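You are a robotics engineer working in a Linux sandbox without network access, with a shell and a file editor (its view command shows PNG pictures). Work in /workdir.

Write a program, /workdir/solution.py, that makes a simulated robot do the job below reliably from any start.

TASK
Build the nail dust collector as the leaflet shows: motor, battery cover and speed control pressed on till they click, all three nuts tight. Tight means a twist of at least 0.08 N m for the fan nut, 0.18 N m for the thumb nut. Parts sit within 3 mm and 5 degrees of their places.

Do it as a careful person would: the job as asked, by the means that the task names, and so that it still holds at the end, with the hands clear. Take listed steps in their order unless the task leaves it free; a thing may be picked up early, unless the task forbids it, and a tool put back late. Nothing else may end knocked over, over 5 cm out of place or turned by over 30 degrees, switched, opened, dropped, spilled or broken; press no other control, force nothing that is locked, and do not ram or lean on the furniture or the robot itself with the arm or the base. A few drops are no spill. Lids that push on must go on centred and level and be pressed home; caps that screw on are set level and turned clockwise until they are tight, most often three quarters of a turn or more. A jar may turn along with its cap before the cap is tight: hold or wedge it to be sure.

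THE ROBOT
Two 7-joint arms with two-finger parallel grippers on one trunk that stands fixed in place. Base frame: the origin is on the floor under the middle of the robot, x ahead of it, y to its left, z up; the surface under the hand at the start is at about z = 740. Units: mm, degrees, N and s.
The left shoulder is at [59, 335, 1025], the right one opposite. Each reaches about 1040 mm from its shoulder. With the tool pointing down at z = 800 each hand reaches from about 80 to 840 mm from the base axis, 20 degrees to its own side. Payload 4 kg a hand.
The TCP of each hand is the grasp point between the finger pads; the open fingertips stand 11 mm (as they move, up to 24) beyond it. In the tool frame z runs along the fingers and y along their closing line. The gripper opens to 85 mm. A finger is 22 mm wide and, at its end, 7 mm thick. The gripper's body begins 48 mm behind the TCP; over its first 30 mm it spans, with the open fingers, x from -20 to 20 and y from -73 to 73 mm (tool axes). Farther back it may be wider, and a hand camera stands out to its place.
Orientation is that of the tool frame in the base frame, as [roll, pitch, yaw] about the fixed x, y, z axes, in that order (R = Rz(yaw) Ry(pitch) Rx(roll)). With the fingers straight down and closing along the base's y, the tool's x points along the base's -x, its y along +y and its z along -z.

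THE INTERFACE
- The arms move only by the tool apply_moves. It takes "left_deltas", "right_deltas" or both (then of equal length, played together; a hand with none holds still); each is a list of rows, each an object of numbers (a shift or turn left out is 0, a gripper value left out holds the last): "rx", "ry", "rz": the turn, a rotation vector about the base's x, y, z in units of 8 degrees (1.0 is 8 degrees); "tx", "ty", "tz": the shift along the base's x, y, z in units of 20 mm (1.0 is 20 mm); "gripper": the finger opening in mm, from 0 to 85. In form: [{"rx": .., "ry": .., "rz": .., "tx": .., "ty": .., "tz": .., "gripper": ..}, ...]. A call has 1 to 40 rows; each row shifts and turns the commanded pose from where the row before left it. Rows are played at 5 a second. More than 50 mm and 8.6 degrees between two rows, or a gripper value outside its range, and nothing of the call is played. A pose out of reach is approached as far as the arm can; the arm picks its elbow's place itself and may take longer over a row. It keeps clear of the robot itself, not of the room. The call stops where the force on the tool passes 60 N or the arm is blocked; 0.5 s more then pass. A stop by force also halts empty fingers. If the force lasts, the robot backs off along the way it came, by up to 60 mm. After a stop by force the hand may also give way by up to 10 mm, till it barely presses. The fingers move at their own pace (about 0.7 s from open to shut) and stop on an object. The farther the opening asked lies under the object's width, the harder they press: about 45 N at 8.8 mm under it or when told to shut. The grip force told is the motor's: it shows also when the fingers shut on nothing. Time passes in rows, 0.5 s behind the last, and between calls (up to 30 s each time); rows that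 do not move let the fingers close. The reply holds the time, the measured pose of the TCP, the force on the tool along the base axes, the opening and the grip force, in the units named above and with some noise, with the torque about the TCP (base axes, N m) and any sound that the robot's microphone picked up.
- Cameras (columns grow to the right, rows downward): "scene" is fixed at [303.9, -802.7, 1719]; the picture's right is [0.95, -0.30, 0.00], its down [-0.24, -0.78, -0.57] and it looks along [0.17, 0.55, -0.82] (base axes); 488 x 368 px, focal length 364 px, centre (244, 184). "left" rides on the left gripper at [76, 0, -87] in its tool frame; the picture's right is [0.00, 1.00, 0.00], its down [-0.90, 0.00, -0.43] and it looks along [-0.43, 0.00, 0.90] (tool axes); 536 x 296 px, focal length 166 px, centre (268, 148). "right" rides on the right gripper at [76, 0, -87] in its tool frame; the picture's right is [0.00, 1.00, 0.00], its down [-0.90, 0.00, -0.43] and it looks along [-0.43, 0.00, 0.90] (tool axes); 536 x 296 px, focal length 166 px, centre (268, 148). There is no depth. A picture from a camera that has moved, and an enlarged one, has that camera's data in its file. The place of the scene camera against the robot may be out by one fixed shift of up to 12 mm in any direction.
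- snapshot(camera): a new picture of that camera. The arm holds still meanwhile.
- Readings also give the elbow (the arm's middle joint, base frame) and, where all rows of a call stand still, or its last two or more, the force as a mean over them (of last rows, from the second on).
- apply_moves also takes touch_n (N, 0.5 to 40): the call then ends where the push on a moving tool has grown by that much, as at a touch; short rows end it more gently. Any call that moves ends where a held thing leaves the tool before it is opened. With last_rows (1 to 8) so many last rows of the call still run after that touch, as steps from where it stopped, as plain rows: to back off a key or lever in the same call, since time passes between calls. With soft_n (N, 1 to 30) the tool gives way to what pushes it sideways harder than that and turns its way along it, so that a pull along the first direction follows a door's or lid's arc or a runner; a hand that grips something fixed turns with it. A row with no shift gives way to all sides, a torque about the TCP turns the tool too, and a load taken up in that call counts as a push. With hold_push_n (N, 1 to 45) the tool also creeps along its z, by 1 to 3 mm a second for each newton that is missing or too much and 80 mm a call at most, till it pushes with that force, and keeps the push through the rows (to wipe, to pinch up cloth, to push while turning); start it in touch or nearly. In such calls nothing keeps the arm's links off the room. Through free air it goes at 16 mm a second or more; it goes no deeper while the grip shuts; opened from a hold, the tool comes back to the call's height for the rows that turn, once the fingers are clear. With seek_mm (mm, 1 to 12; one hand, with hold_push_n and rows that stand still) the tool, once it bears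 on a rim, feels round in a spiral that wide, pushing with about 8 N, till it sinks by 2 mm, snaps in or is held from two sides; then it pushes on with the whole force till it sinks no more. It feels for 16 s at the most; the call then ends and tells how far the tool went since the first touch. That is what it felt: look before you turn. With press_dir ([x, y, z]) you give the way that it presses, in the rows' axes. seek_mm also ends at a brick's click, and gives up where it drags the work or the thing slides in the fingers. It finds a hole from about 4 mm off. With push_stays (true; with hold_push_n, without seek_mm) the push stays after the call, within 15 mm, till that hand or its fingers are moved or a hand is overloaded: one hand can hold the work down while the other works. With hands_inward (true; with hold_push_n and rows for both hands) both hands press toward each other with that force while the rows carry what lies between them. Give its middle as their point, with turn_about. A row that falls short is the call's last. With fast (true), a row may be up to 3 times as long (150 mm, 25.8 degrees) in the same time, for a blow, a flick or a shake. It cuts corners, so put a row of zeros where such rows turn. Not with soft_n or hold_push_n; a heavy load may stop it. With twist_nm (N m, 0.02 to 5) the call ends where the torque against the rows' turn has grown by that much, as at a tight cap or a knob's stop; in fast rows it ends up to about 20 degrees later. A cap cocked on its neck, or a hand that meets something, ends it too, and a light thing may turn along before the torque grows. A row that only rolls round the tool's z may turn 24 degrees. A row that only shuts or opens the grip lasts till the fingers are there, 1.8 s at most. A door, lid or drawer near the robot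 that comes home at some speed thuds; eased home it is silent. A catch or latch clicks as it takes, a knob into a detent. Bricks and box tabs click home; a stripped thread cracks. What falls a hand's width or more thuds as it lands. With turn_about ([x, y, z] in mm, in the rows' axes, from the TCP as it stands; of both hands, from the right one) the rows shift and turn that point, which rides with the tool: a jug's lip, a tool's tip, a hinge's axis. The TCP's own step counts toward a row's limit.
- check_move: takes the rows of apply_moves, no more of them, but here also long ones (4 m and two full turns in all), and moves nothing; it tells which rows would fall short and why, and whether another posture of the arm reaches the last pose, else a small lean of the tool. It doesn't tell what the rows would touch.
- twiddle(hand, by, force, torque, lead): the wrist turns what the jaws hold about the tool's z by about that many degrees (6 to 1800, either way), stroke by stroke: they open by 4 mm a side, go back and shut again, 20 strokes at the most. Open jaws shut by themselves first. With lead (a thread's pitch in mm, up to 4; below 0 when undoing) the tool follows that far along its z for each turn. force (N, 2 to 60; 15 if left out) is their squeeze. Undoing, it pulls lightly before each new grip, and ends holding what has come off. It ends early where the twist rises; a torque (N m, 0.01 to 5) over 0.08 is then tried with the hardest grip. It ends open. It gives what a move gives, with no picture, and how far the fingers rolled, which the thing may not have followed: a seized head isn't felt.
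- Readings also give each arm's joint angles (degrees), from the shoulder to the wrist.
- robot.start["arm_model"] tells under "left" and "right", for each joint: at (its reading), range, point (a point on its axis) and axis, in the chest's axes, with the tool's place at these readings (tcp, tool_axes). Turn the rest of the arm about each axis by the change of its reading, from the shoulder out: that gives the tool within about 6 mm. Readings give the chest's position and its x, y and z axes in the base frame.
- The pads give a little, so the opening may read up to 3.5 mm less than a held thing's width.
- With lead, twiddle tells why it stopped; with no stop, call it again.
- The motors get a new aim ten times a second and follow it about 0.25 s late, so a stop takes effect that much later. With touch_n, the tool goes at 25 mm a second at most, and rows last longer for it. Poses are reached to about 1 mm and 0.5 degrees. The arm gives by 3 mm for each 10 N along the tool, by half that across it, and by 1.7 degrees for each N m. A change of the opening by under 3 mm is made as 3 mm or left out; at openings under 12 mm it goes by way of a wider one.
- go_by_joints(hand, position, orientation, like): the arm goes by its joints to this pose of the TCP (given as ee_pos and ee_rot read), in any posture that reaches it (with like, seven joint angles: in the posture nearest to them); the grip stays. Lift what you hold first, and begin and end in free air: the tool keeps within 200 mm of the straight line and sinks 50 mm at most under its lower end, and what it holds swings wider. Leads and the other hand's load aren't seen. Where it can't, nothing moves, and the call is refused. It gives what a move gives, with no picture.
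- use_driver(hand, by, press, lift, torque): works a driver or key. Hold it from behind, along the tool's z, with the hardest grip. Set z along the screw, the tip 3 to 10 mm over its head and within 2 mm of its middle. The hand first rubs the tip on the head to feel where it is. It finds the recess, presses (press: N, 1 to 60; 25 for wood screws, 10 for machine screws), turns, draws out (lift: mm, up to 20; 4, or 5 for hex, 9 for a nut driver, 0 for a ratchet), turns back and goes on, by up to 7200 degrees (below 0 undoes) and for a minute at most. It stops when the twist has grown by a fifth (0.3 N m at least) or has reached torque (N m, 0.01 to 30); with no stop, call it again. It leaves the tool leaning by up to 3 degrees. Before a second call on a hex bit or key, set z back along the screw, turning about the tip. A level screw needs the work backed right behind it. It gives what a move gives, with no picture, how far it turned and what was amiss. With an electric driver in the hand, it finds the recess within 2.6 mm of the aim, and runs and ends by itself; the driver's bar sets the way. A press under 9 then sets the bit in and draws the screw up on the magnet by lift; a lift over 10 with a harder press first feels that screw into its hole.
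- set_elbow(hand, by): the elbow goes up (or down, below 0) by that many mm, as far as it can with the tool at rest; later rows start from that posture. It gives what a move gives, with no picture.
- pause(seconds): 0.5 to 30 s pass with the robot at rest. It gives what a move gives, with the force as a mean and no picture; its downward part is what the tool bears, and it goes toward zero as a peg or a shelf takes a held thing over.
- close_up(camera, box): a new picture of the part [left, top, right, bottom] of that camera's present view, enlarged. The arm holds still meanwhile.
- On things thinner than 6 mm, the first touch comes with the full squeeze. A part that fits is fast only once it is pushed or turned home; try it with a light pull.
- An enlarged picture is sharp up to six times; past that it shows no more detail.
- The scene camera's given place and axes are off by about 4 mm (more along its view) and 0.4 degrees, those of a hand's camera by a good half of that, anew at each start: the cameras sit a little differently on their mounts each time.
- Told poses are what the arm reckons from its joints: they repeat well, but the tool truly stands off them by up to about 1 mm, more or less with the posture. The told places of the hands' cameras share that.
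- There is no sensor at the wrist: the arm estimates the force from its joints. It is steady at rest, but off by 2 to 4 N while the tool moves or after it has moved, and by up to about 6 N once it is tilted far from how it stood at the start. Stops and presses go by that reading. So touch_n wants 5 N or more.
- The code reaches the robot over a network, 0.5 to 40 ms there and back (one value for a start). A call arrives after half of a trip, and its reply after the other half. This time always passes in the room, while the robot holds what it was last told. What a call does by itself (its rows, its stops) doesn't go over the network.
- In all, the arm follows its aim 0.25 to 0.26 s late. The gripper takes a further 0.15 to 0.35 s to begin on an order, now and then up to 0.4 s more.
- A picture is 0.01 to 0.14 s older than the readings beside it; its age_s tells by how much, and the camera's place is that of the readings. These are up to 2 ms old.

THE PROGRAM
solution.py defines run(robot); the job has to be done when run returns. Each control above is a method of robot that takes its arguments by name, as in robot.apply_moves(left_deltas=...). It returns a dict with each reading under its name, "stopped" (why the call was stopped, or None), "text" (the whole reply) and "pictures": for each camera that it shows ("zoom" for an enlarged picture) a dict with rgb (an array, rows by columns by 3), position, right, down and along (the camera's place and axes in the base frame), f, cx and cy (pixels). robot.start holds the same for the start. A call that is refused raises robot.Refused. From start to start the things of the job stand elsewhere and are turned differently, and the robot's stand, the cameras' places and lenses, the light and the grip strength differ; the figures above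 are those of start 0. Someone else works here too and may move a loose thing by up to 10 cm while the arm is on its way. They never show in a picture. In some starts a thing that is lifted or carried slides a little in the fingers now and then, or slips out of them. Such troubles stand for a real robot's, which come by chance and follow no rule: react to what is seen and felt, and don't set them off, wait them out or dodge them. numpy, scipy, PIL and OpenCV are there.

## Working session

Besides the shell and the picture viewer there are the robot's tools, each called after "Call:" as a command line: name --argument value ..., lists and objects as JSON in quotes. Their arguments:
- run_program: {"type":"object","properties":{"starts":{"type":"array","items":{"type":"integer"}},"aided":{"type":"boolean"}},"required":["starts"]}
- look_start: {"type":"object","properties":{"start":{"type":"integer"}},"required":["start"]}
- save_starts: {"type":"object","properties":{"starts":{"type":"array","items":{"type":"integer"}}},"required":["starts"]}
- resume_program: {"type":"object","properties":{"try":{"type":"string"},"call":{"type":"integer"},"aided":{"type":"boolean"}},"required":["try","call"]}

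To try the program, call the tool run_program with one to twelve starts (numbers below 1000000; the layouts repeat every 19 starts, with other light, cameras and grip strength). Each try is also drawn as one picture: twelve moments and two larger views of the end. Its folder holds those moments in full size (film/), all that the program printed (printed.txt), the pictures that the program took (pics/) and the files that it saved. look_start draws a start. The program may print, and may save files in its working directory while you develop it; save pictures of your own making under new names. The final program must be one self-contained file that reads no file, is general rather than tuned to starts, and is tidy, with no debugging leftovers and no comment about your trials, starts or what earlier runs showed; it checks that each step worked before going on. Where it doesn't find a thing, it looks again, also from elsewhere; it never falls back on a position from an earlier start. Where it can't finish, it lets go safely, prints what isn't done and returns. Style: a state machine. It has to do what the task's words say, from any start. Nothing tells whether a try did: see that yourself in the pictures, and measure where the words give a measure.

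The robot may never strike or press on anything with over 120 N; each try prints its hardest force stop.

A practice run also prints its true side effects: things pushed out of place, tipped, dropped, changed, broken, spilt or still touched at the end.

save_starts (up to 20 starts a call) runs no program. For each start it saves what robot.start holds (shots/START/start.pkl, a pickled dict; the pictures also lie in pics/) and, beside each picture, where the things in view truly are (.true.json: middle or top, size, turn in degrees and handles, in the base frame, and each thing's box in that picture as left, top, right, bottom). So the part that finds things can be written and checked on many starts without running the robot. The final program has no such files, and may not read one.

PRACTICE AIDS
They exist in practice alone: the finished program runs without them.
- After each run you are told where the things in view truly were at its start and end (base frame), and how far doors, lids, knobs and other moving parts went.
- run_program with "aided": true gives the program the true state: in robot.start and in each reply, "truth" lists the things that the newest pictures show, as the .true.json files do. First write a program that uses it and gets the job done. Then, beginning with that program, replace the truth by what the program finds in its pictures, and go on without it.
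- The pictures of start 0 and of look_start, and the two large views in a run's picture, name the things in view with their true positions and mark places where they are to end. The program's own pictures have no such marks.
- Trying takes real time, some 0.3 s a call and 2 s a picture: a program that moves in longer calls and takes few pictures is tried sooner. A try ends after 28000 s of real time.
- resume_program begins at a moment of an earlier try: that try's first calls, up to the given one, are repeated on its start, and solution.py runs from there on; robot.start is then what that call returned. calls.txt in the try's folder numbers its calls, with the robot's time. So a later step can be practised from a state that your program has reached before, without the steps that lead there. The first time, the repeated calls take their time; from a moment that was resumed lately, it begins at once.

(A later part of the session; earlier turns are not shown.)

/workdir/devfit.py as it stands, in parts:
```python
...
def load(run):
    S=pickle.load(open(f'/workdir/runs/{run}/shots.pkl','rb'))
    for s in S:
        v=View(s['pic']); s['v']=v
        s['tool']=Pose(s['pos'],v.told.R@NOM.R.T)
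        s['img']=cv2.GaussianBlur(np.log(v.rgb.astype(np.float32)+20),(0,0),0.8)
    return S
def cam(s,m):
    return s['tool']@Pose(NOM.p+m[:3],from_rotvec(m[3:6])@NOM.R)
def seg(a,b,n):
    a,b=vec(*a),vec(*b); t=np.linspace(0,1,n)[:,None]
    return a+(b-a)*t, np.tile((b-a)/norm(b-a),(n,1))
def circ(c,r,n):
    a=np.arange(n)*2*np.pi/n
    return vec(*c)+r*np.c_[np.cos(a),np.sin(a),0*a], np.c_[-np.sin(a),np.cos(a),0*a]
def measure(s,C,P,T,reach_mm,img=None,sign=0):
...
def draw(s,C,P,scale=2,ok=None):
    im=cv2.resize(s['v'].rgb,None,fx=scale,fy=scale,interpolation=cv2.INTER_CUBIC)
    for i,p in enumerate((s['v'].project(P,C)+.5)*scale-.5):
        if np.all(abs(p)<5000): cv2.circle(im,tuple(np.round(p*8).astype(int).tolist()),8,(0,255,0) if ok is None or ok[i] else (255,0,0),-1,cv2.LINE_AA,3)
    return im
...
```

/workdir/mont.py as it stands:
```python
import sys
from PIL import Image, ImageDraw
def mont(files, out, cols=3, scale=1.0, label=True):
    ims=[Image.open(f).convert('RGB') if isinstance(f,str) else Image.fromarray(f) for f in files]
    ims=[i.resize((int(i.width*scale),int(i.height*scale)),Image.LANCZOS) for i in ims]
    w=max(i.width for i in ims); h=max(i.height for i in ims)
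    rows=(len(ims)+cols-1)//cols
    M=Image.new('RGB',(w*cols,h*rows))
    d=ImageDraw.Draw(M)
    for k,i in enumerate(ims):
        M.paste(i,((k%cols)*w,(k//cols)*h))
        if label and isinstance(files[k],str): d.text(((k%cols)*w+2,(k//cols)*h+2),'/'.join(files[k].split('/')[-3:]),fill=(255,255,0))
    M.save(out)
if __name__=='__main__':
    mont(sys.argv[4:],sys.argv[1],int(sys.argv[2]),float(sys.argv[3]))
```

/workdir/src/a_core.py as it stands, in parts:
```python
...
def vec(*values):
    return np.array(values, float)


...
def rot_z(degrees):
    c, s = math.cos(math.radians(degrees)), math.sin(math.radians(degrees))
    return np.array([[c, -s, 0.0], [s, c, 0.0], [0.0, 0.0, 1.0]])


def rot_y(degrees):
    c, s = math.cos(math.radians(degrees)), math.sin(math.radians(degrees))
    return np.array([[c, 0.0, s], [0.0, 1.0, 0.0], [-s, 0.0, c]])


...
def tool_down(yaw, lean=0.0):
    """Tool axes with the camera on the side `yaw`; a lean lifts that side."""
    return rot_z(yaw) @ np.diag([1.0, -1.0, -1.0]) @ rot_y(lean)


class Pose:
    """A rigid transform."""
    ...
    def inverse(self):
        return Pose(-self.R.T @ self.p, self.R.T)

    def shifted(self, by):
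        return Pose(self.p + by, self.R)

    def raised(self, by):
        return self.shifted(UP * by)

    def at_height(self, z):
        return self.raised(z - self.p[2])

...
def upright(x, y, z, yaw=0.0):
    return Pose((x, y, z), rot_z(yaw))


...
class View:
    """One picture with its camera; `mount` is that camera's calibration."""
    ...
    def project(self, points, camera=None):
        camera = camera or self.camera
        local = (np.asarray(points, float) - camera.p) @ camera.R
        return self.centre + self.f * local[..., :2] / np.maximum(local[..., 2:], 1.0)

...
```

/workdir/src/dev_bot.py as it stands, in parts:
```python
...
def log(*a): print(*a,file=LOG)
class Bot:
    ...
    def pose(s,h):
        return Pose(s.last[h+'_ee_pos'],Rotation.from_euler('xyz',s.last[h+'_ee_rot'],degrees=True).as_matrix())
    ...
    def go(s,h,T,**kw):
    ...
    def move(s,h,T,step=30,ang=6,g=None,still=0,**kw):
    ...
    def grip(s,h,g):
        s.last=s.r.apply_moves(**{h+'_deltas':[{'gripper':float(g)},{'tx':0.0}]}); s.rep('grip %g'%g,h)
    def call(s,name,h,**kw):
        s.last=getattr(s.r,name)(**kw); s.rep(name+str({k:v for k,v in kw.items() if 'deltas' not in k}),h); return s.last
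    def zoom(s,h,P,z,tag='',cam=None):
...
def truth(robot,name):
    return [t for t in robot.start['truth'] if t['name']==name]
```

```bash
cd /workdir; cat > fith.py <<'EOF'
from devfit import *
S=[s for s in load(sys.argv[1]) if s['tag']!='fingers']
D=dict(rim=82,ox=75,oy=86,ix=68,iy=69.5,deck=40,dy=156,ledge=51,lx=125,ly=86,ringz=8,ri=18.5,ro=22,wz=47,wy=124,wx=25,wp=24.5,wr=10,bx=38,by=13.5,dx=75,pegz=62,pegy=50,pegx=100,pegr=3,shx=45,shz=52,shr=2.5,sty=78,str=2.5)
K=list(D)
def model(d):
    c=[]
    for s in(1,-1):
        c+=[seg((s*d['ox'],-76,d['rim']),(s*d['ox'],76,d['rim']),20),seg((s*d['ix'],-64,d['rim']),(s*d['ix'],64,d['rim']),20)]
        for a,b in((-64,-12),(12,64)): c+=[seg((a,s*d['oy'],d['rim']),(b,s*d['oy'],d['rim']),8),seg((a,s*d['iy'],d['rim']),(b,s*d['iy'],d['rim']),8)]
        c+=[seg((s*d['dx'],-146,d['deck']),(s*d['dx'],-96,d['deck']),10),seg((-116,s*d['ly'],d['ledge']),(-84,s*d['ly'],d['ledge']),8)]
        c+=[seg((d['wx']+s*d['bx'],-d['wy']-9,d['wz']),(d['wx']+s*d['bx'],-d['wy']+9,d['wz']),5),seg((d['wx']-33,-d['wy']+s*d['by'],d['wz']),(d['wx']+33,-d['wy']+s*d['by'],d['wz']),12)]
        c+=[circ((-d['pegx'],s*d['pegy'],d['pegz']),d['pegr'],8),circ((0,s*d['sty'],97),d['str'],8)]
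    c+=[seg((-66,-d['dy'],d['deck']),(66,-d['dy'],d['deck']),20),seg((-d['lx'],-76,d['ledge']),(-d['lx'],76,d['ledge']),20)]
    c+=[circ((0,0,d['ringz']),d['ri'],24),circ((0,0,d['ringz']),d['ro'],24),circ((-d['shx'],-d['wy'],d['shz']),d['shr'],8)]
    c+=[circ((d['wx']+k*d['wp'],-d['wy'],d['wz']),d['wr'],16) for k in(-1,0,1)]
    return np.vstack([x[0] for x in c]),np.vstack([x[1] for x in c])
def visible(P,c,tool,H):
    t=np.linspace(.01,1,120)[None,:,None]**2; Q=P[:,None]+(c-P[:,None])*t
    x,y,z=abs(Q[...,0]),abs(Q[...,1]),Q[...,2]
    hit=(x<75)&(y<86)&(z<80)&((x>69)|(y>71))
    L=tool.inverse()(H(Q)); hit|=(abs(L[...,0])<16)&(L[...,2]<13)&((abs(L[...,1])>39)|(L[...,2]<-40))
    return ~hit.any(1)
O=vec(*map(float,sys.argv[2:4]),740)
x=np.r_[np.zeros(12),np.zeros(3),[D[k] for k in K]]
def un(x): return {'left':x[:6],'right':x[6:12]},upright(O[0]+x[12],O[1]+x[13],740,x[14]),dict(zip(K,x[15:]))
for reach in (4,3,2,1.5,1.2,1,1):
    m,H,d=un(x); P,T=model(d); M=[]
    for s in S:
        C=cam(s,m[s['hand']]); q,n,ok,sc=measure(s,C,H(P),T@H.R.T,reach); ok&=visible(P,H.inverse()(C.p),s['tool'],H); M.append((q,n,ok,sc))
    def res(x):
        m,H,d=un(x); P=H(model(d)[0])
        return np.concatenate([((s['v'].project(P,cam(s,m[s['hand']]))-q)*n).sum(1)[ok]/sc for s,(q,n,ok,sc) in zip(S,M)]+[x[:12]*.05,(x[15:]-[D[k] for k in K])*.05])
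    r=optimize.least_squares(res,x,loss='cauchy',f_scale=reach/5); x=r.x
    print(reach,np.median(abs(r.fun)).round(3),x[:15].round(2))
m,H,d=un(x); print({k:round(float(v),2) for k,v in d.items()})
P=H(model(d)[0])
for s,(q,n,ok,sc) in zip(S,M):
    C=cam(s,m[s['hand']])
    f=lambda e:((s['v'].project(upright(H.p[0]+e[0],H.p[1]+e[1],740+e[2],H.yaw)(H.inverse()(P)),C)-q)*n).sum(1)[ok]/sc
    r=optimize.least_squares(f,np.zeros(3),loss='cauchy',f_scale=.2)
    if s['tag']=='all': print(s['hand'],round(s['tool'].yaw),r.x.round(2),np.median(abs(r.fun)).round(2))
mont([draw(S[i],cam(S[i],m[S[i]['hand']]),P,1.8,M[i][2]) for i in(0,7,2,12)],'v/a.png',2)
pickle.dump(m,open('v/mount.pkl','wb'))
EOF
python3 fith.py 006_start2 490 84
```

```text
4 0.382 [-0.8   1.58 -2.11 -0.16  0.2   0.05 -0.34  0.92  1.79 -0.   -0.05  0.09
  0.65  0.6  -0.15]
3 0.339 [-0.5   2.53 -2.16  0.01  0.13  0.06 -0.39  0.84  1.55 -0.02 -0.04  0.08
  0.58  0.62 -0.12]
2 0.308 [-0.27  2.36 -2.13 -0.01  0.08  0.01 -0.33  0.77  1.61 -0.04 -0.05  0.07
  0.48  0.64 -0.08]
1.5 0.282 [-0.17  2.29 -2.36 -0.03  0.07  0.02 -0.26  0.81  1.39 -0.04 -0.05  0.09
  0.46  0.66 -0.08]
1.2 0.278 [-0.11  2.27 -2.42 -0.03  0.06  0.02 -0.21  0.85  1.37 -0.04 -0.05  0.11
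  0.46  0.67 -0.08]
1 0.269 [-0.05  2.26 -2.55 -0.04  0.06  0.03 -0.18  0.87  1.24 -0.04 -0.05  0.12
  0.47  0.69 -0.09]
1 0.269 [-0.04  2.27 -2.57 -0.04  0.06  0.03 -0.16  0.88  1.23 -0.04 -0.05  0.13
  0.48  0.7  -0.1 ]
{'rim': 83.02, 'ox': 75.73, 'oy': 86.36, 'ix': 68.34, 'iy': 70.01, 'deck': 41.63, 'dy': 156.95, 'ledge': 51.78, 'lx': 126.26, 'ly': 86.46, 'ringz': 8.26, 'ri': 20.04, 'ro': 20.04, 'wz': 47.71, 'wy': 124.68, 'wx': 23.99, 'wp': 24.15, 'wr': 9.6, 'bx': 37.49, 'by': 13.33, 'dx': 75.59, 'pegz': 62.82, 'pegy': 49.55, 'pegx': 101.96, 'pegr': 2.89, 'shx': 47.29, 'shz': 52.01, 'shr': 2.72, 'sty': 78.47, 'str': 2.37}
right 0 [ 0.05 -0.2  -0.39] 0.22
right 90 [ 0.75 -0.3  -0.29] 0.36
right -90 [ 0.45  0.12 -0.28] 0.18
right 170 [ 0.38  0.18 -0.4 ] 0.2
right 0 [ 0.21  0.22 -0.51] 0.34
right 45 [ 0.29  0.13 -0.35] 0.25
right -135 [ 0.34 -0.16 -0.01] 0.16
left 0 [-0.32  0.15  0.31] 0.18
left 90 [-0.19 -0.02 -0.22] 0.25
left -90 [-0.3   0.08 -0.04] 0.17
left -170 [-0.5  -0.09  0.16] 0.24
left 0 [-0.21 -0.07  0.17] 0.25
left 45 [ 0.02 -0.04  0.  ] 0.16
left -135 [-0.3  -0.13  0.29] 0.14
```

View /workdir/v/a.png

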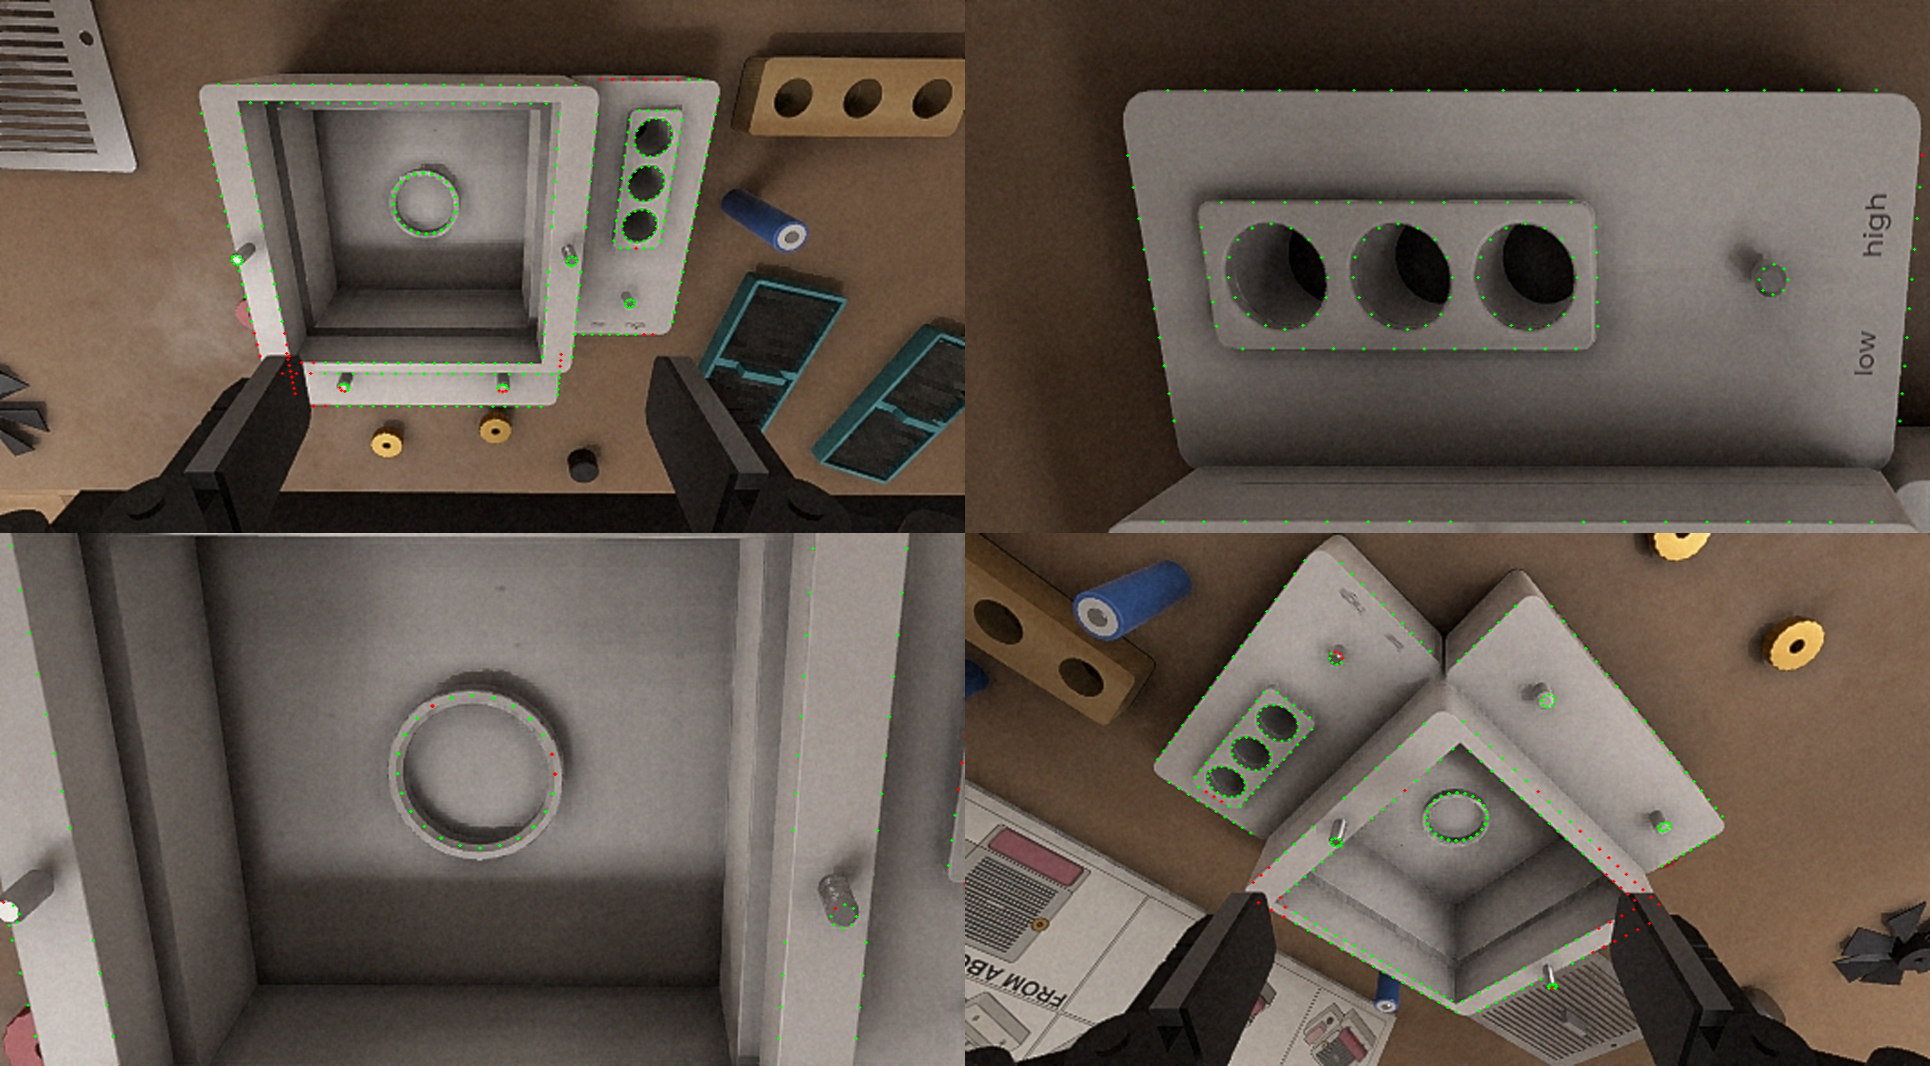

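```bash
cd /workdir; sed -i "s/np.log(v.rgb.astype(np.float32)+20)/v.rgb.astype(np.float32)\/128/" devfit.py; python3 - <<'EOF'
s=open('fith.py').read()
s=s.replace("rim=82,ox=75,oy=86,ix=68,iy=69.5,deck=40,dy=156,ledge=51,lx=125,ly=86,ringz=8,ri=18.5,ro=22,wz=47,wy=124,wx=25,wp=24.5,wr=10,bx=38,by=13.5,dx=75,pegz=62,pegy=50,pegx=100,pegr=3,shx=45,shz=52,shr=2.5,sty=78,str=2.5","rim=82.5,ox=75,oy=86,ix=68,iy=70,deck=41,dy=156,ledge=51,lx=125,ly=86,ringz=8,ri=18.5,ro=21.5,wz=47,wy=124,wx=24,wp=24,wr=9.6,bx=37.4,by=13.3,dx=75,pegz=62,pegy=50,pegx=101,pegr=3,shx=47,shz=52,shr=2.7,sty=78,str=2.5,hx=0,hy=0,hz=0,ha=0,fs=0,k1=0,studz=97")
s=s.replace("s*d['sty'],97)","s*d['sty'],d['studz'])")
s=s.replace("for reach in (4,3,2,1.5,1.2,1,1):","""x[:15]=[-0.04,2.27,-2.57,-0.04,0.06,0.03,-0.16,0.88,1.23,-0.04,-0.05,0.13,0.48,0.7,-0.1] if '006' in sys.argv[1] else 0
def proj(s,P,C,d):
    if s['hand']=='left': P=upright(d['hx'],d['hy'],d['hz'],0)(O+(P-O)@rot_z(d['ha']/10).T)
    v=s['v']; l=(P-C.p)@C.R; u=l[:,:2]/l[:,2:]
    return v.centre+v.f*u*(1+d['fs']/1000*int(sys.argv[4])+d['k1']/1000*int(sys.argv[4])*(u**2).sum(1,keepdims=True))
for reach in (1.5,1.2,1,1,1):""")
s=s.replace("((s['v'].project(P,cam(s,m[s['hand']]))-q)*n)","((proj(s,P,cam(s,m[s['hand']]),d)-q)*n)")
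s=s.replace("    print(reach,","    if reach==1: print(reach,")
s=s[:s.index("for s,(q,n,ok,sc) in zip(S,M):\n    C=cam")]+"pickle.dump(m,open('v/mount.pkl','wb'))\n"
open('fith.py','w').write(s)
EOF
python3 fith.py 006_start2 490 84 1 | tail -3; python3 fith.py 006_start2 490 84 0 | tail -3
```

```text
1 0.182 [-0.07  2.53 -1.99 -0.08  0.01  0.27 -0.15 -0.07  1.75 -0.03 -0.03 -0.38
  0.75  0.69  0.26]
{'rim': 82.32, 'ox': 75.03, 'oy': 85.99, 'ix': 68.62, 'iy': 69.77, 'deck': 41.26, 'dy': 156.21, 'ledge': 51.27, 'lx': 125.0, 'ly': 86.03, 'ringz': 7.45, 'ri': 19.97, 'ro': 20.0, 'wz': 47.19, 'wy': 124.14, 'wx': 23.97, 'wp': 24.03, 'wr': 9.52, 'bx': 37.34, 'by': 13.25, 'dx': 75.07, 'pegz': 62.41, 'pegy': 49.87, 'pegx': 102.02, 'pegr': 2.92, 'shx': 46.91, 'shz': 51.21, 'shr': 2.85, 'sty': 78.13, 'str': 2.66, 'hx': -0.81, 'hy': -0.19, 'hz': 0.54, 'ha': -4.82, 'fs': 2.75, 'k1': 2.67, 'studz': 95.31}
1 0.175 [-0.16  2.37 -1.85 -0.08  0.02  0.2  -0.23 -0.23  1.83 -0.03 -0.03 -0.46
  0.75  0.8   0.34]
{'rim': 82.42, 'ox': 75.18, 'oy': 86.18, 'ix': 68.76, 'iy': 69.92, 'deck': 41.32, 'dy': 156.6, 'ledge': 51.24, 'lx': 125.34, 'ly': 86.27, 'ringz': 10.19, 'ri': 18.9, 'ro': 21.41, 'wz': 47.2, 'wy': 124.46, 'wx': 24.06, 'wp': 24.1, 'wr': 9.54, 'bx': 37.43, 'by': 13.29, 'dx': 75.26, 'pegz': 62.3, 'pegy': 50.0, 'pegx': 102.34, 'pegr': 2.94, 'shx': 46.98, 'shz': 51.2, 'shr': 2.85, 'sty': 78.34, 'str': 2.65, 'hx': -0.81, 'hy': -0.19, 'hz': 0.53, 'ha': -4.89, 'fs': -0.0, 'k1': -0.0, 'studz': 95.48}
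```

```bash
cd /workdir
cat >> src/dev_bot.py <<'EOF'
def tip(w):
    y=37.6-(85-w)/2
    return 11+13*(math.sqrt(57.15**2-y*y)-43.04)/14.1
def scene(b,P,z=6,tag='scene'):
    v=View(b.sc); u,w=v.project(P); bw,bh=244/z,184/z
    u=np.clip(u,bw,488-bw); w=np.clip(w,bh,368-bh)
    o=b.r.close_up(camera='scene',box=[float(u-bw),float(w-bh),float(u+bw),float(w+bh)])
    b.shots.append(dict(hand='scene',tag=tag,pic=o['pictures']['zoom'],truth=o.get('truth'))); pickle.dump(b.shots,open('shots.pkl','wb'))
    return o
def tr(o,name):
    t=[t for t in o.get('truth',[]) if t['name']==name]; log('   truth',[(x['name'],x['centre'],x['size'],x['yaw'],x['tilt'],x['foot_top_z']) for x in t]); return t
def travel(b,h,T):
    b.go(h,T)
def pick(b,h,P,yaw,w,tipz,opening=None,lean=0,name=None,g=None):
    R=tool_down(yaw,lean); T=Pose(vec(P[0],P[1],740+tipz)-R[:,2]*tip(w),R)
    b.go(h,T.at_height(900)); b.move(h,T.raised(45),g=opening or w+14); 
    b.zoom(h,vec(P[0],P[1],748),4,'pre '+str(name))
    b.move(h,T,step=10,touch_n=10); b.grip(h,max(w-10,0) if g is None else g); b.move(h,T.at_height(900),step=20)
    o=b.zoom(h,b.pose(h)(vec(0,0,20)),3,'held '+str(name)); tr(o,name); return T
def still(h,n=2): return {h+'_deltas':[{'tx':0.0}]*n}
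EOF
cat > t1.py <<'EOF'
def run(robot):
    b=Bot(robot); b.sc=robot.start['pictures']['scene']
    H=vec(490,84,740); h='left'
    b.go('right',Pose((350,-450,1000),tool_down(0)))
    m=truth(robot,'fan motor')[0]; d=rot_z(m['yaw'])[:,0]; c=vec(*m['centre'])-13*d
    T=pick(b,h,c,m['yaw'],36,9,name='fan motor')
    rel=T.inverse()@Pose(c-9*d,rot_z(m['yaw'])@rot_y(90))
    log(rel.p,rel.R.round(2))
    R=tool_down(15,62); base=vec(480,440,740+18*math.sin(math.radians(28)))
    T2=Pose(base-R@rel.p,R)
    b.move(h,T2.raised(80)); b.move(h,T2.raised(8)); b.move(h,T2.raised(-4),step=3,touch_n=6)
    scene(b,base); b.grip(h,52); tr(scene(b,base),'fan motor')
    b.move(h,b.pose(h).shifted(-R[:,2]*60)); b.move(h,b.pose(h).raised(60)); 
    b.move(h,Pose((480,440,880),tool_down(0))); m=tr(b.zoom(h,vec(480,440,750),4,'upright'),'fan motor')[0]
    T=pick(b,h,vec(*m['centre']),0,36,8,name='fan motor')
    A=Pose(H+vec(0,0,T.p[2]-740),tool_down(-45))
    b.go(h,A.at_height(900)); b.move(h,A.raised(20)); b.zoom(h,H+vec(0,0,10),4,'over ring')
    b.move(h,A.raised(0),step=3,touch_n=6); b.call('pause',h,seconds=0.5)
    b.call('apply_moves',h,**still(h),hold_push_n=40,seek_mm=3); tr(b.zoom(h,H+vec(0,0,10),4,'in ring'),'fan motor')
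    b.grip(h,44); b.move(h,A.at_height(880)); tr(b.zoom(h,H+vec(0,0,10),4,'in ring'),'fan motor')
    f=truth(robot,'fan wheel')[0]
    T=pick(b,h,vec(*f['centre']),0,28,9,name='fan wheel')
    A=Pose(H+vec(0,0,T.p[2]-740),tool_down(-45))
    b.go(h,A.at_height(900)); b.move(h,A.raised(56)); b.zoom(h,H+vec(0,0,50),3,'over shaft')
    b.move(h,A.raised(15),step=3,touch_n=6); b.call('pause',h,seconds=0.5)
    b.call('apply_moves',h,**still(h),hold_push_n=10,seek_mm=3); tr(b.zoom(h,H+vec(0,0,30),3,'fan on'),'fan wheel')
    b.grip(h,38); b.move(h,A.at_height(880)); tr(b.zoom(h,H+vec(0,0,30),4,'fan on'),'fan wheel')
    f=truth(robot,'fan nut')[0]
    T=pick(b,h,vec(*f['centre']),-45,26,2,name='fan nut')
    A=Pose(H+vec(0,0,T.p[2]-740),tool_down(-45))
    b.go(h,A.at_height(900)); b.move(h,A.raised(56)); b.zoom(h,H+vec(0,0,50),4,'over shaft')
    b.move(h,A.raised(35),step=3,touch_n=6); b.call('pause',h,seconds=0.5)
    b.call('apply_moves',h,**still(h),hold_push_n=8,seek_mm=3); tr(b.zoom(h,H+vec(0,0,45),4,'nut on'),'fan nut')
    for i in range(2):
        b.call('twiddle',h,hand=h,by=1800,force=15,torque=0.12,lead=1.0); tr(b.zoom(h,H+vec(0,0,45),4,'nut on'),'fan nut')
    b.move(h,A.at_height(880)); tr(b.zoom(h,H+vec(0,0,30),4,'fan on'),'fan nut')
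EOF
cat src/a_core.py src/dev_bot.py t1.py > solution.py
cat > last.sh <<'EOF'
#!/bin/bash
# usage: last.sh cols scale [first:last]  -> log + montage of the newest run
P=$(ls -d /workdir/runs/* | tail -1); echo $P; grep -v '^   q' $P/log.txt | cut -c1-${W:-420} | sed -e 's/ M \[[^]]*\]//' 
cd /workdir; python3 - <<EOP
import pickle,cv2
from mont import mont
S=pickle.load(open('$P/shots.pkl','rb'))[${3:-:}]
ims=[]
for s in S:
    im=cv2.resize(s['pic']['rgb'],None,fx=296/s['pic']['rgb'].shape[0],fy=296/s['pic']['rgb'].shape[0]).copy(); cv2.putText(im,s['tag'],(4,16),0,.6,(255,255,0),1); ims.append(im)
mont(ims,'v/a.png',$1,$2)
EOP
EOF
chmod +x last.sh
```

```text
(no output)
```

Call:
run_program --starts '[2]' --aided true

```text
start 2: the program ran to its end; ended at 261 s after 72 calls; force stops 0; side effects: none; picture: runs/007_start2/film.png
truly, at the start (base frame, mm): fan wheel middle [317.0, 454.0, 748.0], turned 98.0 degrees; battery middle [618.0, 143.0, 772.0], turned 164.0 degrees; battery middle [490.0, -115.0, 772.0], turned -91.0 degrees; battery middle [614.0, -171.0, 772.0], turned 54.0 degrees; pleated filter middle [368.0, -154.0, 752.0], turned -103.0 degrees; pleated filter middle [325.0, -284.0, 752.0], turned -110.0 degrees; top grille middle [585.0, 348.0, 748.0], turned 89.0 degrees; wrist pad middle [550.0, -374.0, 755.0], turned 118.0 degrees; fan motor middle [454.0, 439.0, 758.0], turned 15.0 degrees; fan nut middle [410.0, 208.0, 746.0], turned -77.0 degrees; battery cover middle [430.0, -384.0, 756.0], turned -89.0 degrees; speed control middle [263.0, -38.0, 748.0], turned 142.0 degrees; thumb nut middle [288.0, 124.0, 746.0], turned -83.0 degrees; thumb nut middle [304.0, 37.0, 746.0], turned -141.0 degrees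; collector housing middle [465.0, 49.0, 788.0], turned -90.0 degrees; battery rack middle [555.0, -160.0, 751.0], turned -90.0 degrees
truly, at the end (base frame, mm): fan wheel middle [488.0, 85.0, 774.0], turned 62.0 degrees; battery middle [618.0, 143.0, 772.0], turned 164.0 degrees; battery middle [490.0, -115.0, 772.0], turned -91.0 degrees; battery middle [614.0, -171.0, 772.0], turned 54.0 degrees; pleated filter middle [368.0, -154.0, 752.0], turned -103.0 degrees; pleated filter middle [325.0, -284.0, 752.0], turned -110.0 degrees; top grille middle [585.0, 348.0, 748.0], turned 89.0 degrees; wrist pad middle [550.0, -374.0, 755.0], turned 118.0 degrees; fan motor middle [488.0, 85.0, 769.0], turned 139.0 degrees; fan nut middle [488.0, 85.0, 794.0], turned 101.0 degrees; battery cover middle [430.0, -384.0, 756.0], turned -89.0 degrees; speed control middle [263.0, -38.0, 748.0], turned 142.0 degrees; thumb nut middle [288.0, 124.0, 746.0], turned -83.0 degrees; thumb nut middle [304.0, 37.0, 746.0], turned -141.0 degrees; collector housing middle [463.0, 50.0, 788.0], turned -90.0 degrees; battery rack middle [555.0, -160.0, 751.0], turned -90.0 degrees
```

```bash
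cd /workdir; ./last.sh 4 0.85
```

```text
/workdir/runs/007_start2
go right t 6.2 [ 349.9 -449.9 1000.1] ('err', [-0.1, 0.1, 0.1], [-0.0, -0.1, -0.1]) F [-0.3, 0.2, 0.5] w 85.2 0.1  
go left t 14.8 [441.5 435.2 899.9] ('err', [0.1, -0.4, -0.1], [-0.1, 0.2, -0.0]) F [0.8, -0.9, 0.4] w 85.2 0.1  
move left t 15.9 [441.7 435.8 816. ] ('err', [0.3, 0.2, -0.6], [0.1, -0.2, -0.0]) F [-0.6, -0.8, 0.0] w 50.4 0.1  
move left t 18.3 [440.5 435.6 772. ] ('err', [-0.9, -0.0, 0.4], [0.1, -0.2, -0.0]) F [0.0, 0.2, 0.8] w 50.4 0.1  
grip 26 left t 19.8 [440.5 435.6 772.2]  F [0.1, 0.1, 1.4] w 35.6 42.0  
move left t 20.9 [441.  436.3 846.3] ('err', [-0.4, 0.7, -53.7], [-0.0, -0.0, 0.0]) F [0.2, -0.3, 0.0] w 26.4 0.0 stopped in row 5 (left hand): the held thing left the tool; the commanded pose is now the measured one ['stopped in row 5 (left hand): the held thing left the tool; the commanded pose is now the measured one']
   truth [('fan motor', [408.0, 429.0, 762.0], [36.0, 36.0, 44.0], 172.0, 0, [740.0, 784.0])]
[-9.          0.         13.60627332] [[ 0.  0.  1.]
 [-0. -1. -0.]
 [ 1.  0. -0.]]
move left t 23.9 [460.3 438.1 844.6] ('err', [-12.2, 0.1, 1.8], [-6.7, 23.9, 0.1]) F [1.0, -0.5, 0.2] w 26.4 0.2  ['left hand out of reach, approached as far as the arm can: row 8 (row 8: joint 4 at its end (1 is at the shoulder); short by 3.0 mm and 5.0 degrees)']
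move left t 24.8 [460.9 437.7 843.8] ('err', [-11.6, -0.3, 73.0], [-6.6, 23.8, -0.0]) F [-0.1, -0.8, -0.5] w 26.4 0.0  ['left hand out of reach, approached as far as the arm can: row 1 (row 1: joint 4 at its end (1 is at the shoulder); short by 14.0 mm and 5.0 degrees)']
move left t 26.0 [463.  438.3 841.4] ('err', [-9.5, 0.3, 82.6], [-6.2, 23.4, -0.0]) F [0.8, 0.6, -0.2] w 26.4 0.0  ['left hand out of reach, approached as far as the arm can: row 2 (row 2: joint 4 at its end (1 is at the shoulder); short by 4.0 mm and 1.0 degrees)']
grip 52 left t 27.3 [463.  438.2 841.4]  F [0.8, 0.5, -0.1] w 52.4 0.0  
   truth [('fan motor', [408.0, 429.0, 762.0], [36.0, 36.0, 44.0], 172.0, 0, [740.0, 784.0])]
move left t 28.0 [461.5 437.9 843.3] ('err', [49.7, 13.4, -26.3], [0.0, 0.0, 0.0]) F [0.4, 0.0, 0.2] w 52.4 0.0  ['left hand out of reach, approached as far as the arm can: row 1 (row 1: joint 4 at its end (1 is at the shoulder); short by 27.0 mm and 0.0 degrees)']
move left t 29.1 [461.7 437.4 904.1] ('err', [0.2, -0.5, 0.8], [0.0, 0.0, 0.0]) F [0.8, 0.3, -0.3] w 52.4 0.1  
move left t 31.1 [479.3 440.2 880.3] ('err', [-0.7, 0.2, 0.3], [0.0, 0.2, -0.2]) F [-0.2, -1.1, 1.0] w 52.4 0.0  
   truth [('fan motor', [408.0, 429.0, 762.0], [36.0, 36.0, 44.0], 172.0, 0, [740.0, 784.0])]
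go left t 38.8 [408.5 428.7 899.6] ('err', [0.5, -0.3, -0.4], [0.1, -0.1, 0.1]) F [0.9, -1.3, 0.5] w 52.4 0.1  
move left t 39.9 [407.3 429.4 815.8] ('err', [-0.7, 0.4, 0.2], [0.1, 0.0, 0.1]) F [0.0, -1.5, 0.5] w 49.2 0.0  
move left t 42.2 [407.4 429.1 770.9] ('err', [-0.6, 0.1, 0.3], [0.1, 0.0, 0.1]) F [-0.2, -0.9, 1.1] w 49.2 0.0  
grip 26 left t 43.7 [407.5 428.7 771.2]  F [-0.6, -1.5, 1.3] w 35.6 41.8  
move left t 45.6 [408.6 429.  900.6] ('err', [0.6, 0.0, 0.6], [-0.1, 0.3, 0.1]) F [-0.2, -1.1, -0.9] w 35.6 41.5  
   truth [('fan motor', [408.0, 429.0, 891.0], [36.0, 36.0, 44.0], 173.0, 0, [869.0, 914.0])]
go left t 48.4 [490.4  83.8 899.3] ('err', [0.4, -0.2, -0.7], [-0.2, 0.1, -0.0]) F [-0.2, -0.4, 0.2] w 35.6 41.9  
move left t 49.7 [490.   84.7 790.7] ('err', [0.0, 0.7, 0.1], [0.0, -0.1, 0.0]) F [0.5, -0.2, -0.5] w 35.6 41.7  
move left t 51.5 [490.   84.  778.3] ('err', [0.0, 0.0, 7.7], [0.2, -0.2, -0.0]) F [0.8, -1.1, 1.5] w 35.6 41.8 stopped in row 7 (left hand): the force on the tool changed by as much as was asked; the commanded pose now lies on the row's line, as far along as the tool got ["stopped in row 7 (left hand): the force on the tool changed by as much as was asked; the commanded pose now lies on the row'
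pause{'seconds': 0.5} left t 52.5 [490.1  84.  778.4]  F [0.7, -1.2, 1.1] w 35.6 42.0  
apply_moves{'hold_push_n': 40, 'seek_mm': 3} left t 61.4 [488.4  84.3 778.4]  F [-0.2, -1.0, 1.5] w 35.6 41.8 stopped in row 2 (left hand): it sank and bears again, or is held from two sides; the commanded pose is now the measured one ['the left tool went since the first touch: [-2.1, 0.5, 0.0]', 'stopped in row 2 (left hand): it sank and bears again, or is held from two sides; the commanded pose 
   truth [('fan motor', [488.0, 84.0, 769.0], [36.0, 36.0, 44.0], 128.0, 0, [747.0, 791.0])]
grip 44 left t 62.7 [488.2  84.1 777.3]  F [-0.5, -0.7, 0.6] w 44.4 0.0  
move left t 64.0 [490.9  84.7 881.3] ('err', [0.9, 0.7, 1.3], [0.1, -0.0, -0.0]) F [-0.7, 0.4, -0.8] w 44.4 0.1  
   truth [('fan motor', [488.0, 84.0, 769.0], [36.0, 36.0, 44.0], 128.0, 0, [747.0, 791.0])]
go left t 67.2 [316.9 454.2 899.9] ('err', [-0.1, 0.2, -0.1], [0.2, -0.2, 0.0]) F [0.1, -0.4, -0.1] w 44.4 0.0  
move left t 68.4 [317.1 453.2 817.4] ('err', [0.1, -0.8, 0.1], [0.1, 0.3, -0.0]) F [0.1, -0.5, 0.6] w 41.6 0.0  
move left t 70.7 [316.9 454.5 772.2] ('err', [-0.1, 0.5, -0.1], [-0.3, -0.2, -0.0]) F [-0.6, 0.0, 0.6] w 41.6 0.1  
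grip 18 left t 72.2 [316.8 454.5 772.3]  F [-0.5, 0.1, 0.9] w 30.8 52.1  
move left t 74.3 [317.1 454.  900.7] ('err', [0.1, 0.0, 0.7], [0.1, 0.3, -0.0]) F [-0.9, -1.1, -0.6] w 30.8 51.8  
   truth [('fan wheel', [317.0, 454.0, 877.0], [108.0, 109.0, 17.0], 98.0, 1, [868.0, 886.0])]
go left t 77.4 [489.9  83.2 899.9] ('err', [-0.1, -0.8, -0.1], [-0.1, 0.0, -0.2]) F [0.4, 0.0, -0.1] w 30.8 52.2  
move left t 78.5 [489.5  85.1 827.8] ('err', [-0.5, 1.1, -0.5], [0.1, 0.0, 0.2]) F [-0.5, -0.8, 0.9] w 30.8 51.7  
move left t 81.6 [488.8  84.2 797.6] ('err', [-1.2, 0.2, 10.3], [0.1, 0.1, 0.2]) F [-1.3, 0.0, 1.1] w 30.8 51.9 stopped in row 13 (left hand): the force on the tool changed by as much as was asked; the commanded pose now lies on the row's line, as far along as the tool got ["stopped in row 13 (left hand): the force on the tool changed by as much as was asked; the commanded pose now lies on the ro
pause{'seconds': 0.5} left t 82.6 [489.1  84.1 797.6]  F [-2.6, 0.8, 1.2] w 30.8 51.6  
apply_moves{'hold_push_n': 10, 'seek_mm': 3} left t 99.7 [487.8  84.9 797.2]  F [-0.4, 2.4, 8.5] w 30.8 51.4  ['the left tool went since the first touch: [-1.1, 0.7, -0.2]']
   truth [('fan wheel', [488.0, 84.0, 774.0], [108.0, 109.0, 17.0], 55.0, 0, [765.0, 783.0])]
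grip 38 left t 101.5 [488.   84.6 797.3]  F [-1.2, -0.6, -1.0] w 38.4 0.0  
move left t 102.8 [486.8  83.9 875.9] ('err', [-3.2, -0.1, -4.1], [-0.2, 0.5, -0.6]) F [0.0, 0.5, -0.1] w 38.4 0.1  
   truth [('fan wheel', [488.0, 84.0, 774.0], [108.0, 109.0, 17.0], 55.0, 0, [765.0, 782.0])]
go left t 104.4 [409.5 208.5 900.3] ('err', [-0.5, 0.5, 0.3], [-0.1, -0.1, -0.1]) F [0.7, -1.0, 0.4] w 38.4 0.0  
move left t 105.5 [410.8 207.  810.2] ('err', [0.8, -1.0, -0.3], [0.1, 0.1, -0.2]) F [1.1, 0.0, 0.5] w 38.4 0.1  
move left t 108.3 [410.  208.5 769.6] ('err', [0.0, 0.5, 4.1], [-0.4, -0.0, 0.3]) F [-0.2, -1.3, 0.7] w 38.4 0.4 stopped in row 5 (left hand): the force on the tool changed by as much as was asked; the commanded pose now lies on the row's line, as far along as the tool got ["stopped in row 5 (left hand): the force on the tool changed by as much as was asked; the commanded pose now lies on the row
grip 16 left t 109.8 [410.1 208.3 770.7]  F [-0.3, -1.0, 3.6] w 25.2 43.8  
move left t 111.9 [409.8 208.4 899.4] ('err', [-0.2, 0.4, -0.6], [0.1, 0.2, 0.3]) F [-0.4, -0.5, -0.6] w 25.2 43.4  
   truth [('fan nut', [410.0, 208.0, 874.0], [26.0, 26.0, 12.0], -77.0, 0, [869.0, 880.0])]
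go left t 113.7 [489.7  83.6 899.8] ('err', [-0.3, -0.4, -0.2], [0.1, 0.1, 0.2]) F [0.2, 0.3, -0.3] w 25.2 43.8  
move left t 115.5 [490.4  84.  822.2] ('err', [0.4, 0.0, 0.7], [-0.2, -0.1, -0.1]) F [-1.5, -1.0, -0.2] w 24.8 42.0  
move left t 116.8 [490.8  83.8 820.1] ('err', [0.8, -0.2, 19.6], [-0.1, -0.3, -0.1]) F [-1.1, -0.5, 1.1] w 24.8 41.4 stopped in row 4 (left hand): the force on the tool changed by as much as was asked; the commanded pose now lies on the row's line, as far along as the tool got ["stopped in row 4 (left hand): the force on the tool changed by as much as was asked; the commanded pose now lies on the
pause{'seconds': 0.5} left t 117.8 [490.7  83.8 820.1]  F [-0.7, -0.5, 1.2] w 24.8 42.1  
apply_moves{'hold_push_n': 8, 'seek_mm': 3} left t 134.9 [490.4  84.5 819.4]  F [-2.8, -4.3, 8.5] w 24.0 49.3  ['the left tool went since the first touch: [-0.4, 0.7, -0.3]']
   truth [('fan nut', [490.0, 85.0, 795.0], [26.0, 26.0, 12.0], -68.0, 2, [788.0, 801.0])]
twiddle{'hand': 'left', 'by': 1800, 'force': 15, 'torque': 0.12, 'lead': 1.0} left t 199.5 [486.8  84.4 817.9]  F [-0.7, -1.7, 0.1] w 36.0 0.1  ['fingers rolled: 910.0', 'strokes: 6']
   truth [('fan nut', [488.0, 85.0, 794.0], [26.0, 26.0, 12.0], 102.0, 0, [788.0, 800.0])]
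twiddle{'hand': 'left', 'by': 1800, 'force': 15, 'torque': 0.12, 'lead': 1.0} left t 259.0 [487.8  85.7 818.6]  F [0.7, -1.0, 0.9] w 36.0 0.0  ['fingers rolled: 720.0', 'strokes: 5']
   truth [('fan nut', [488.0, 85.0, 794.0], [26.0, 26.0, 12.0], 101.0, 0, [788.0, 800.0])]
move left t 261.1 [488.4  85.7 827.5] ('err', [-1.6, 1.7, -52.5], [-0.3, 0.4, 141.3]) F [-1.5, -1.4, 0.3] w 36.0 0.1  ['left hand out of reach, approached as far as the arm can: row 6 (row 6: joint 7 at its end (1 is at the shoulder); short by 2.0 mm and 6.0 degrees)']
   truth [('fan nut', [488.0, 85.0, 794.0], [26.0, 26.0, 12.0], 101.0, 0, [788.0, 800.0])]
```

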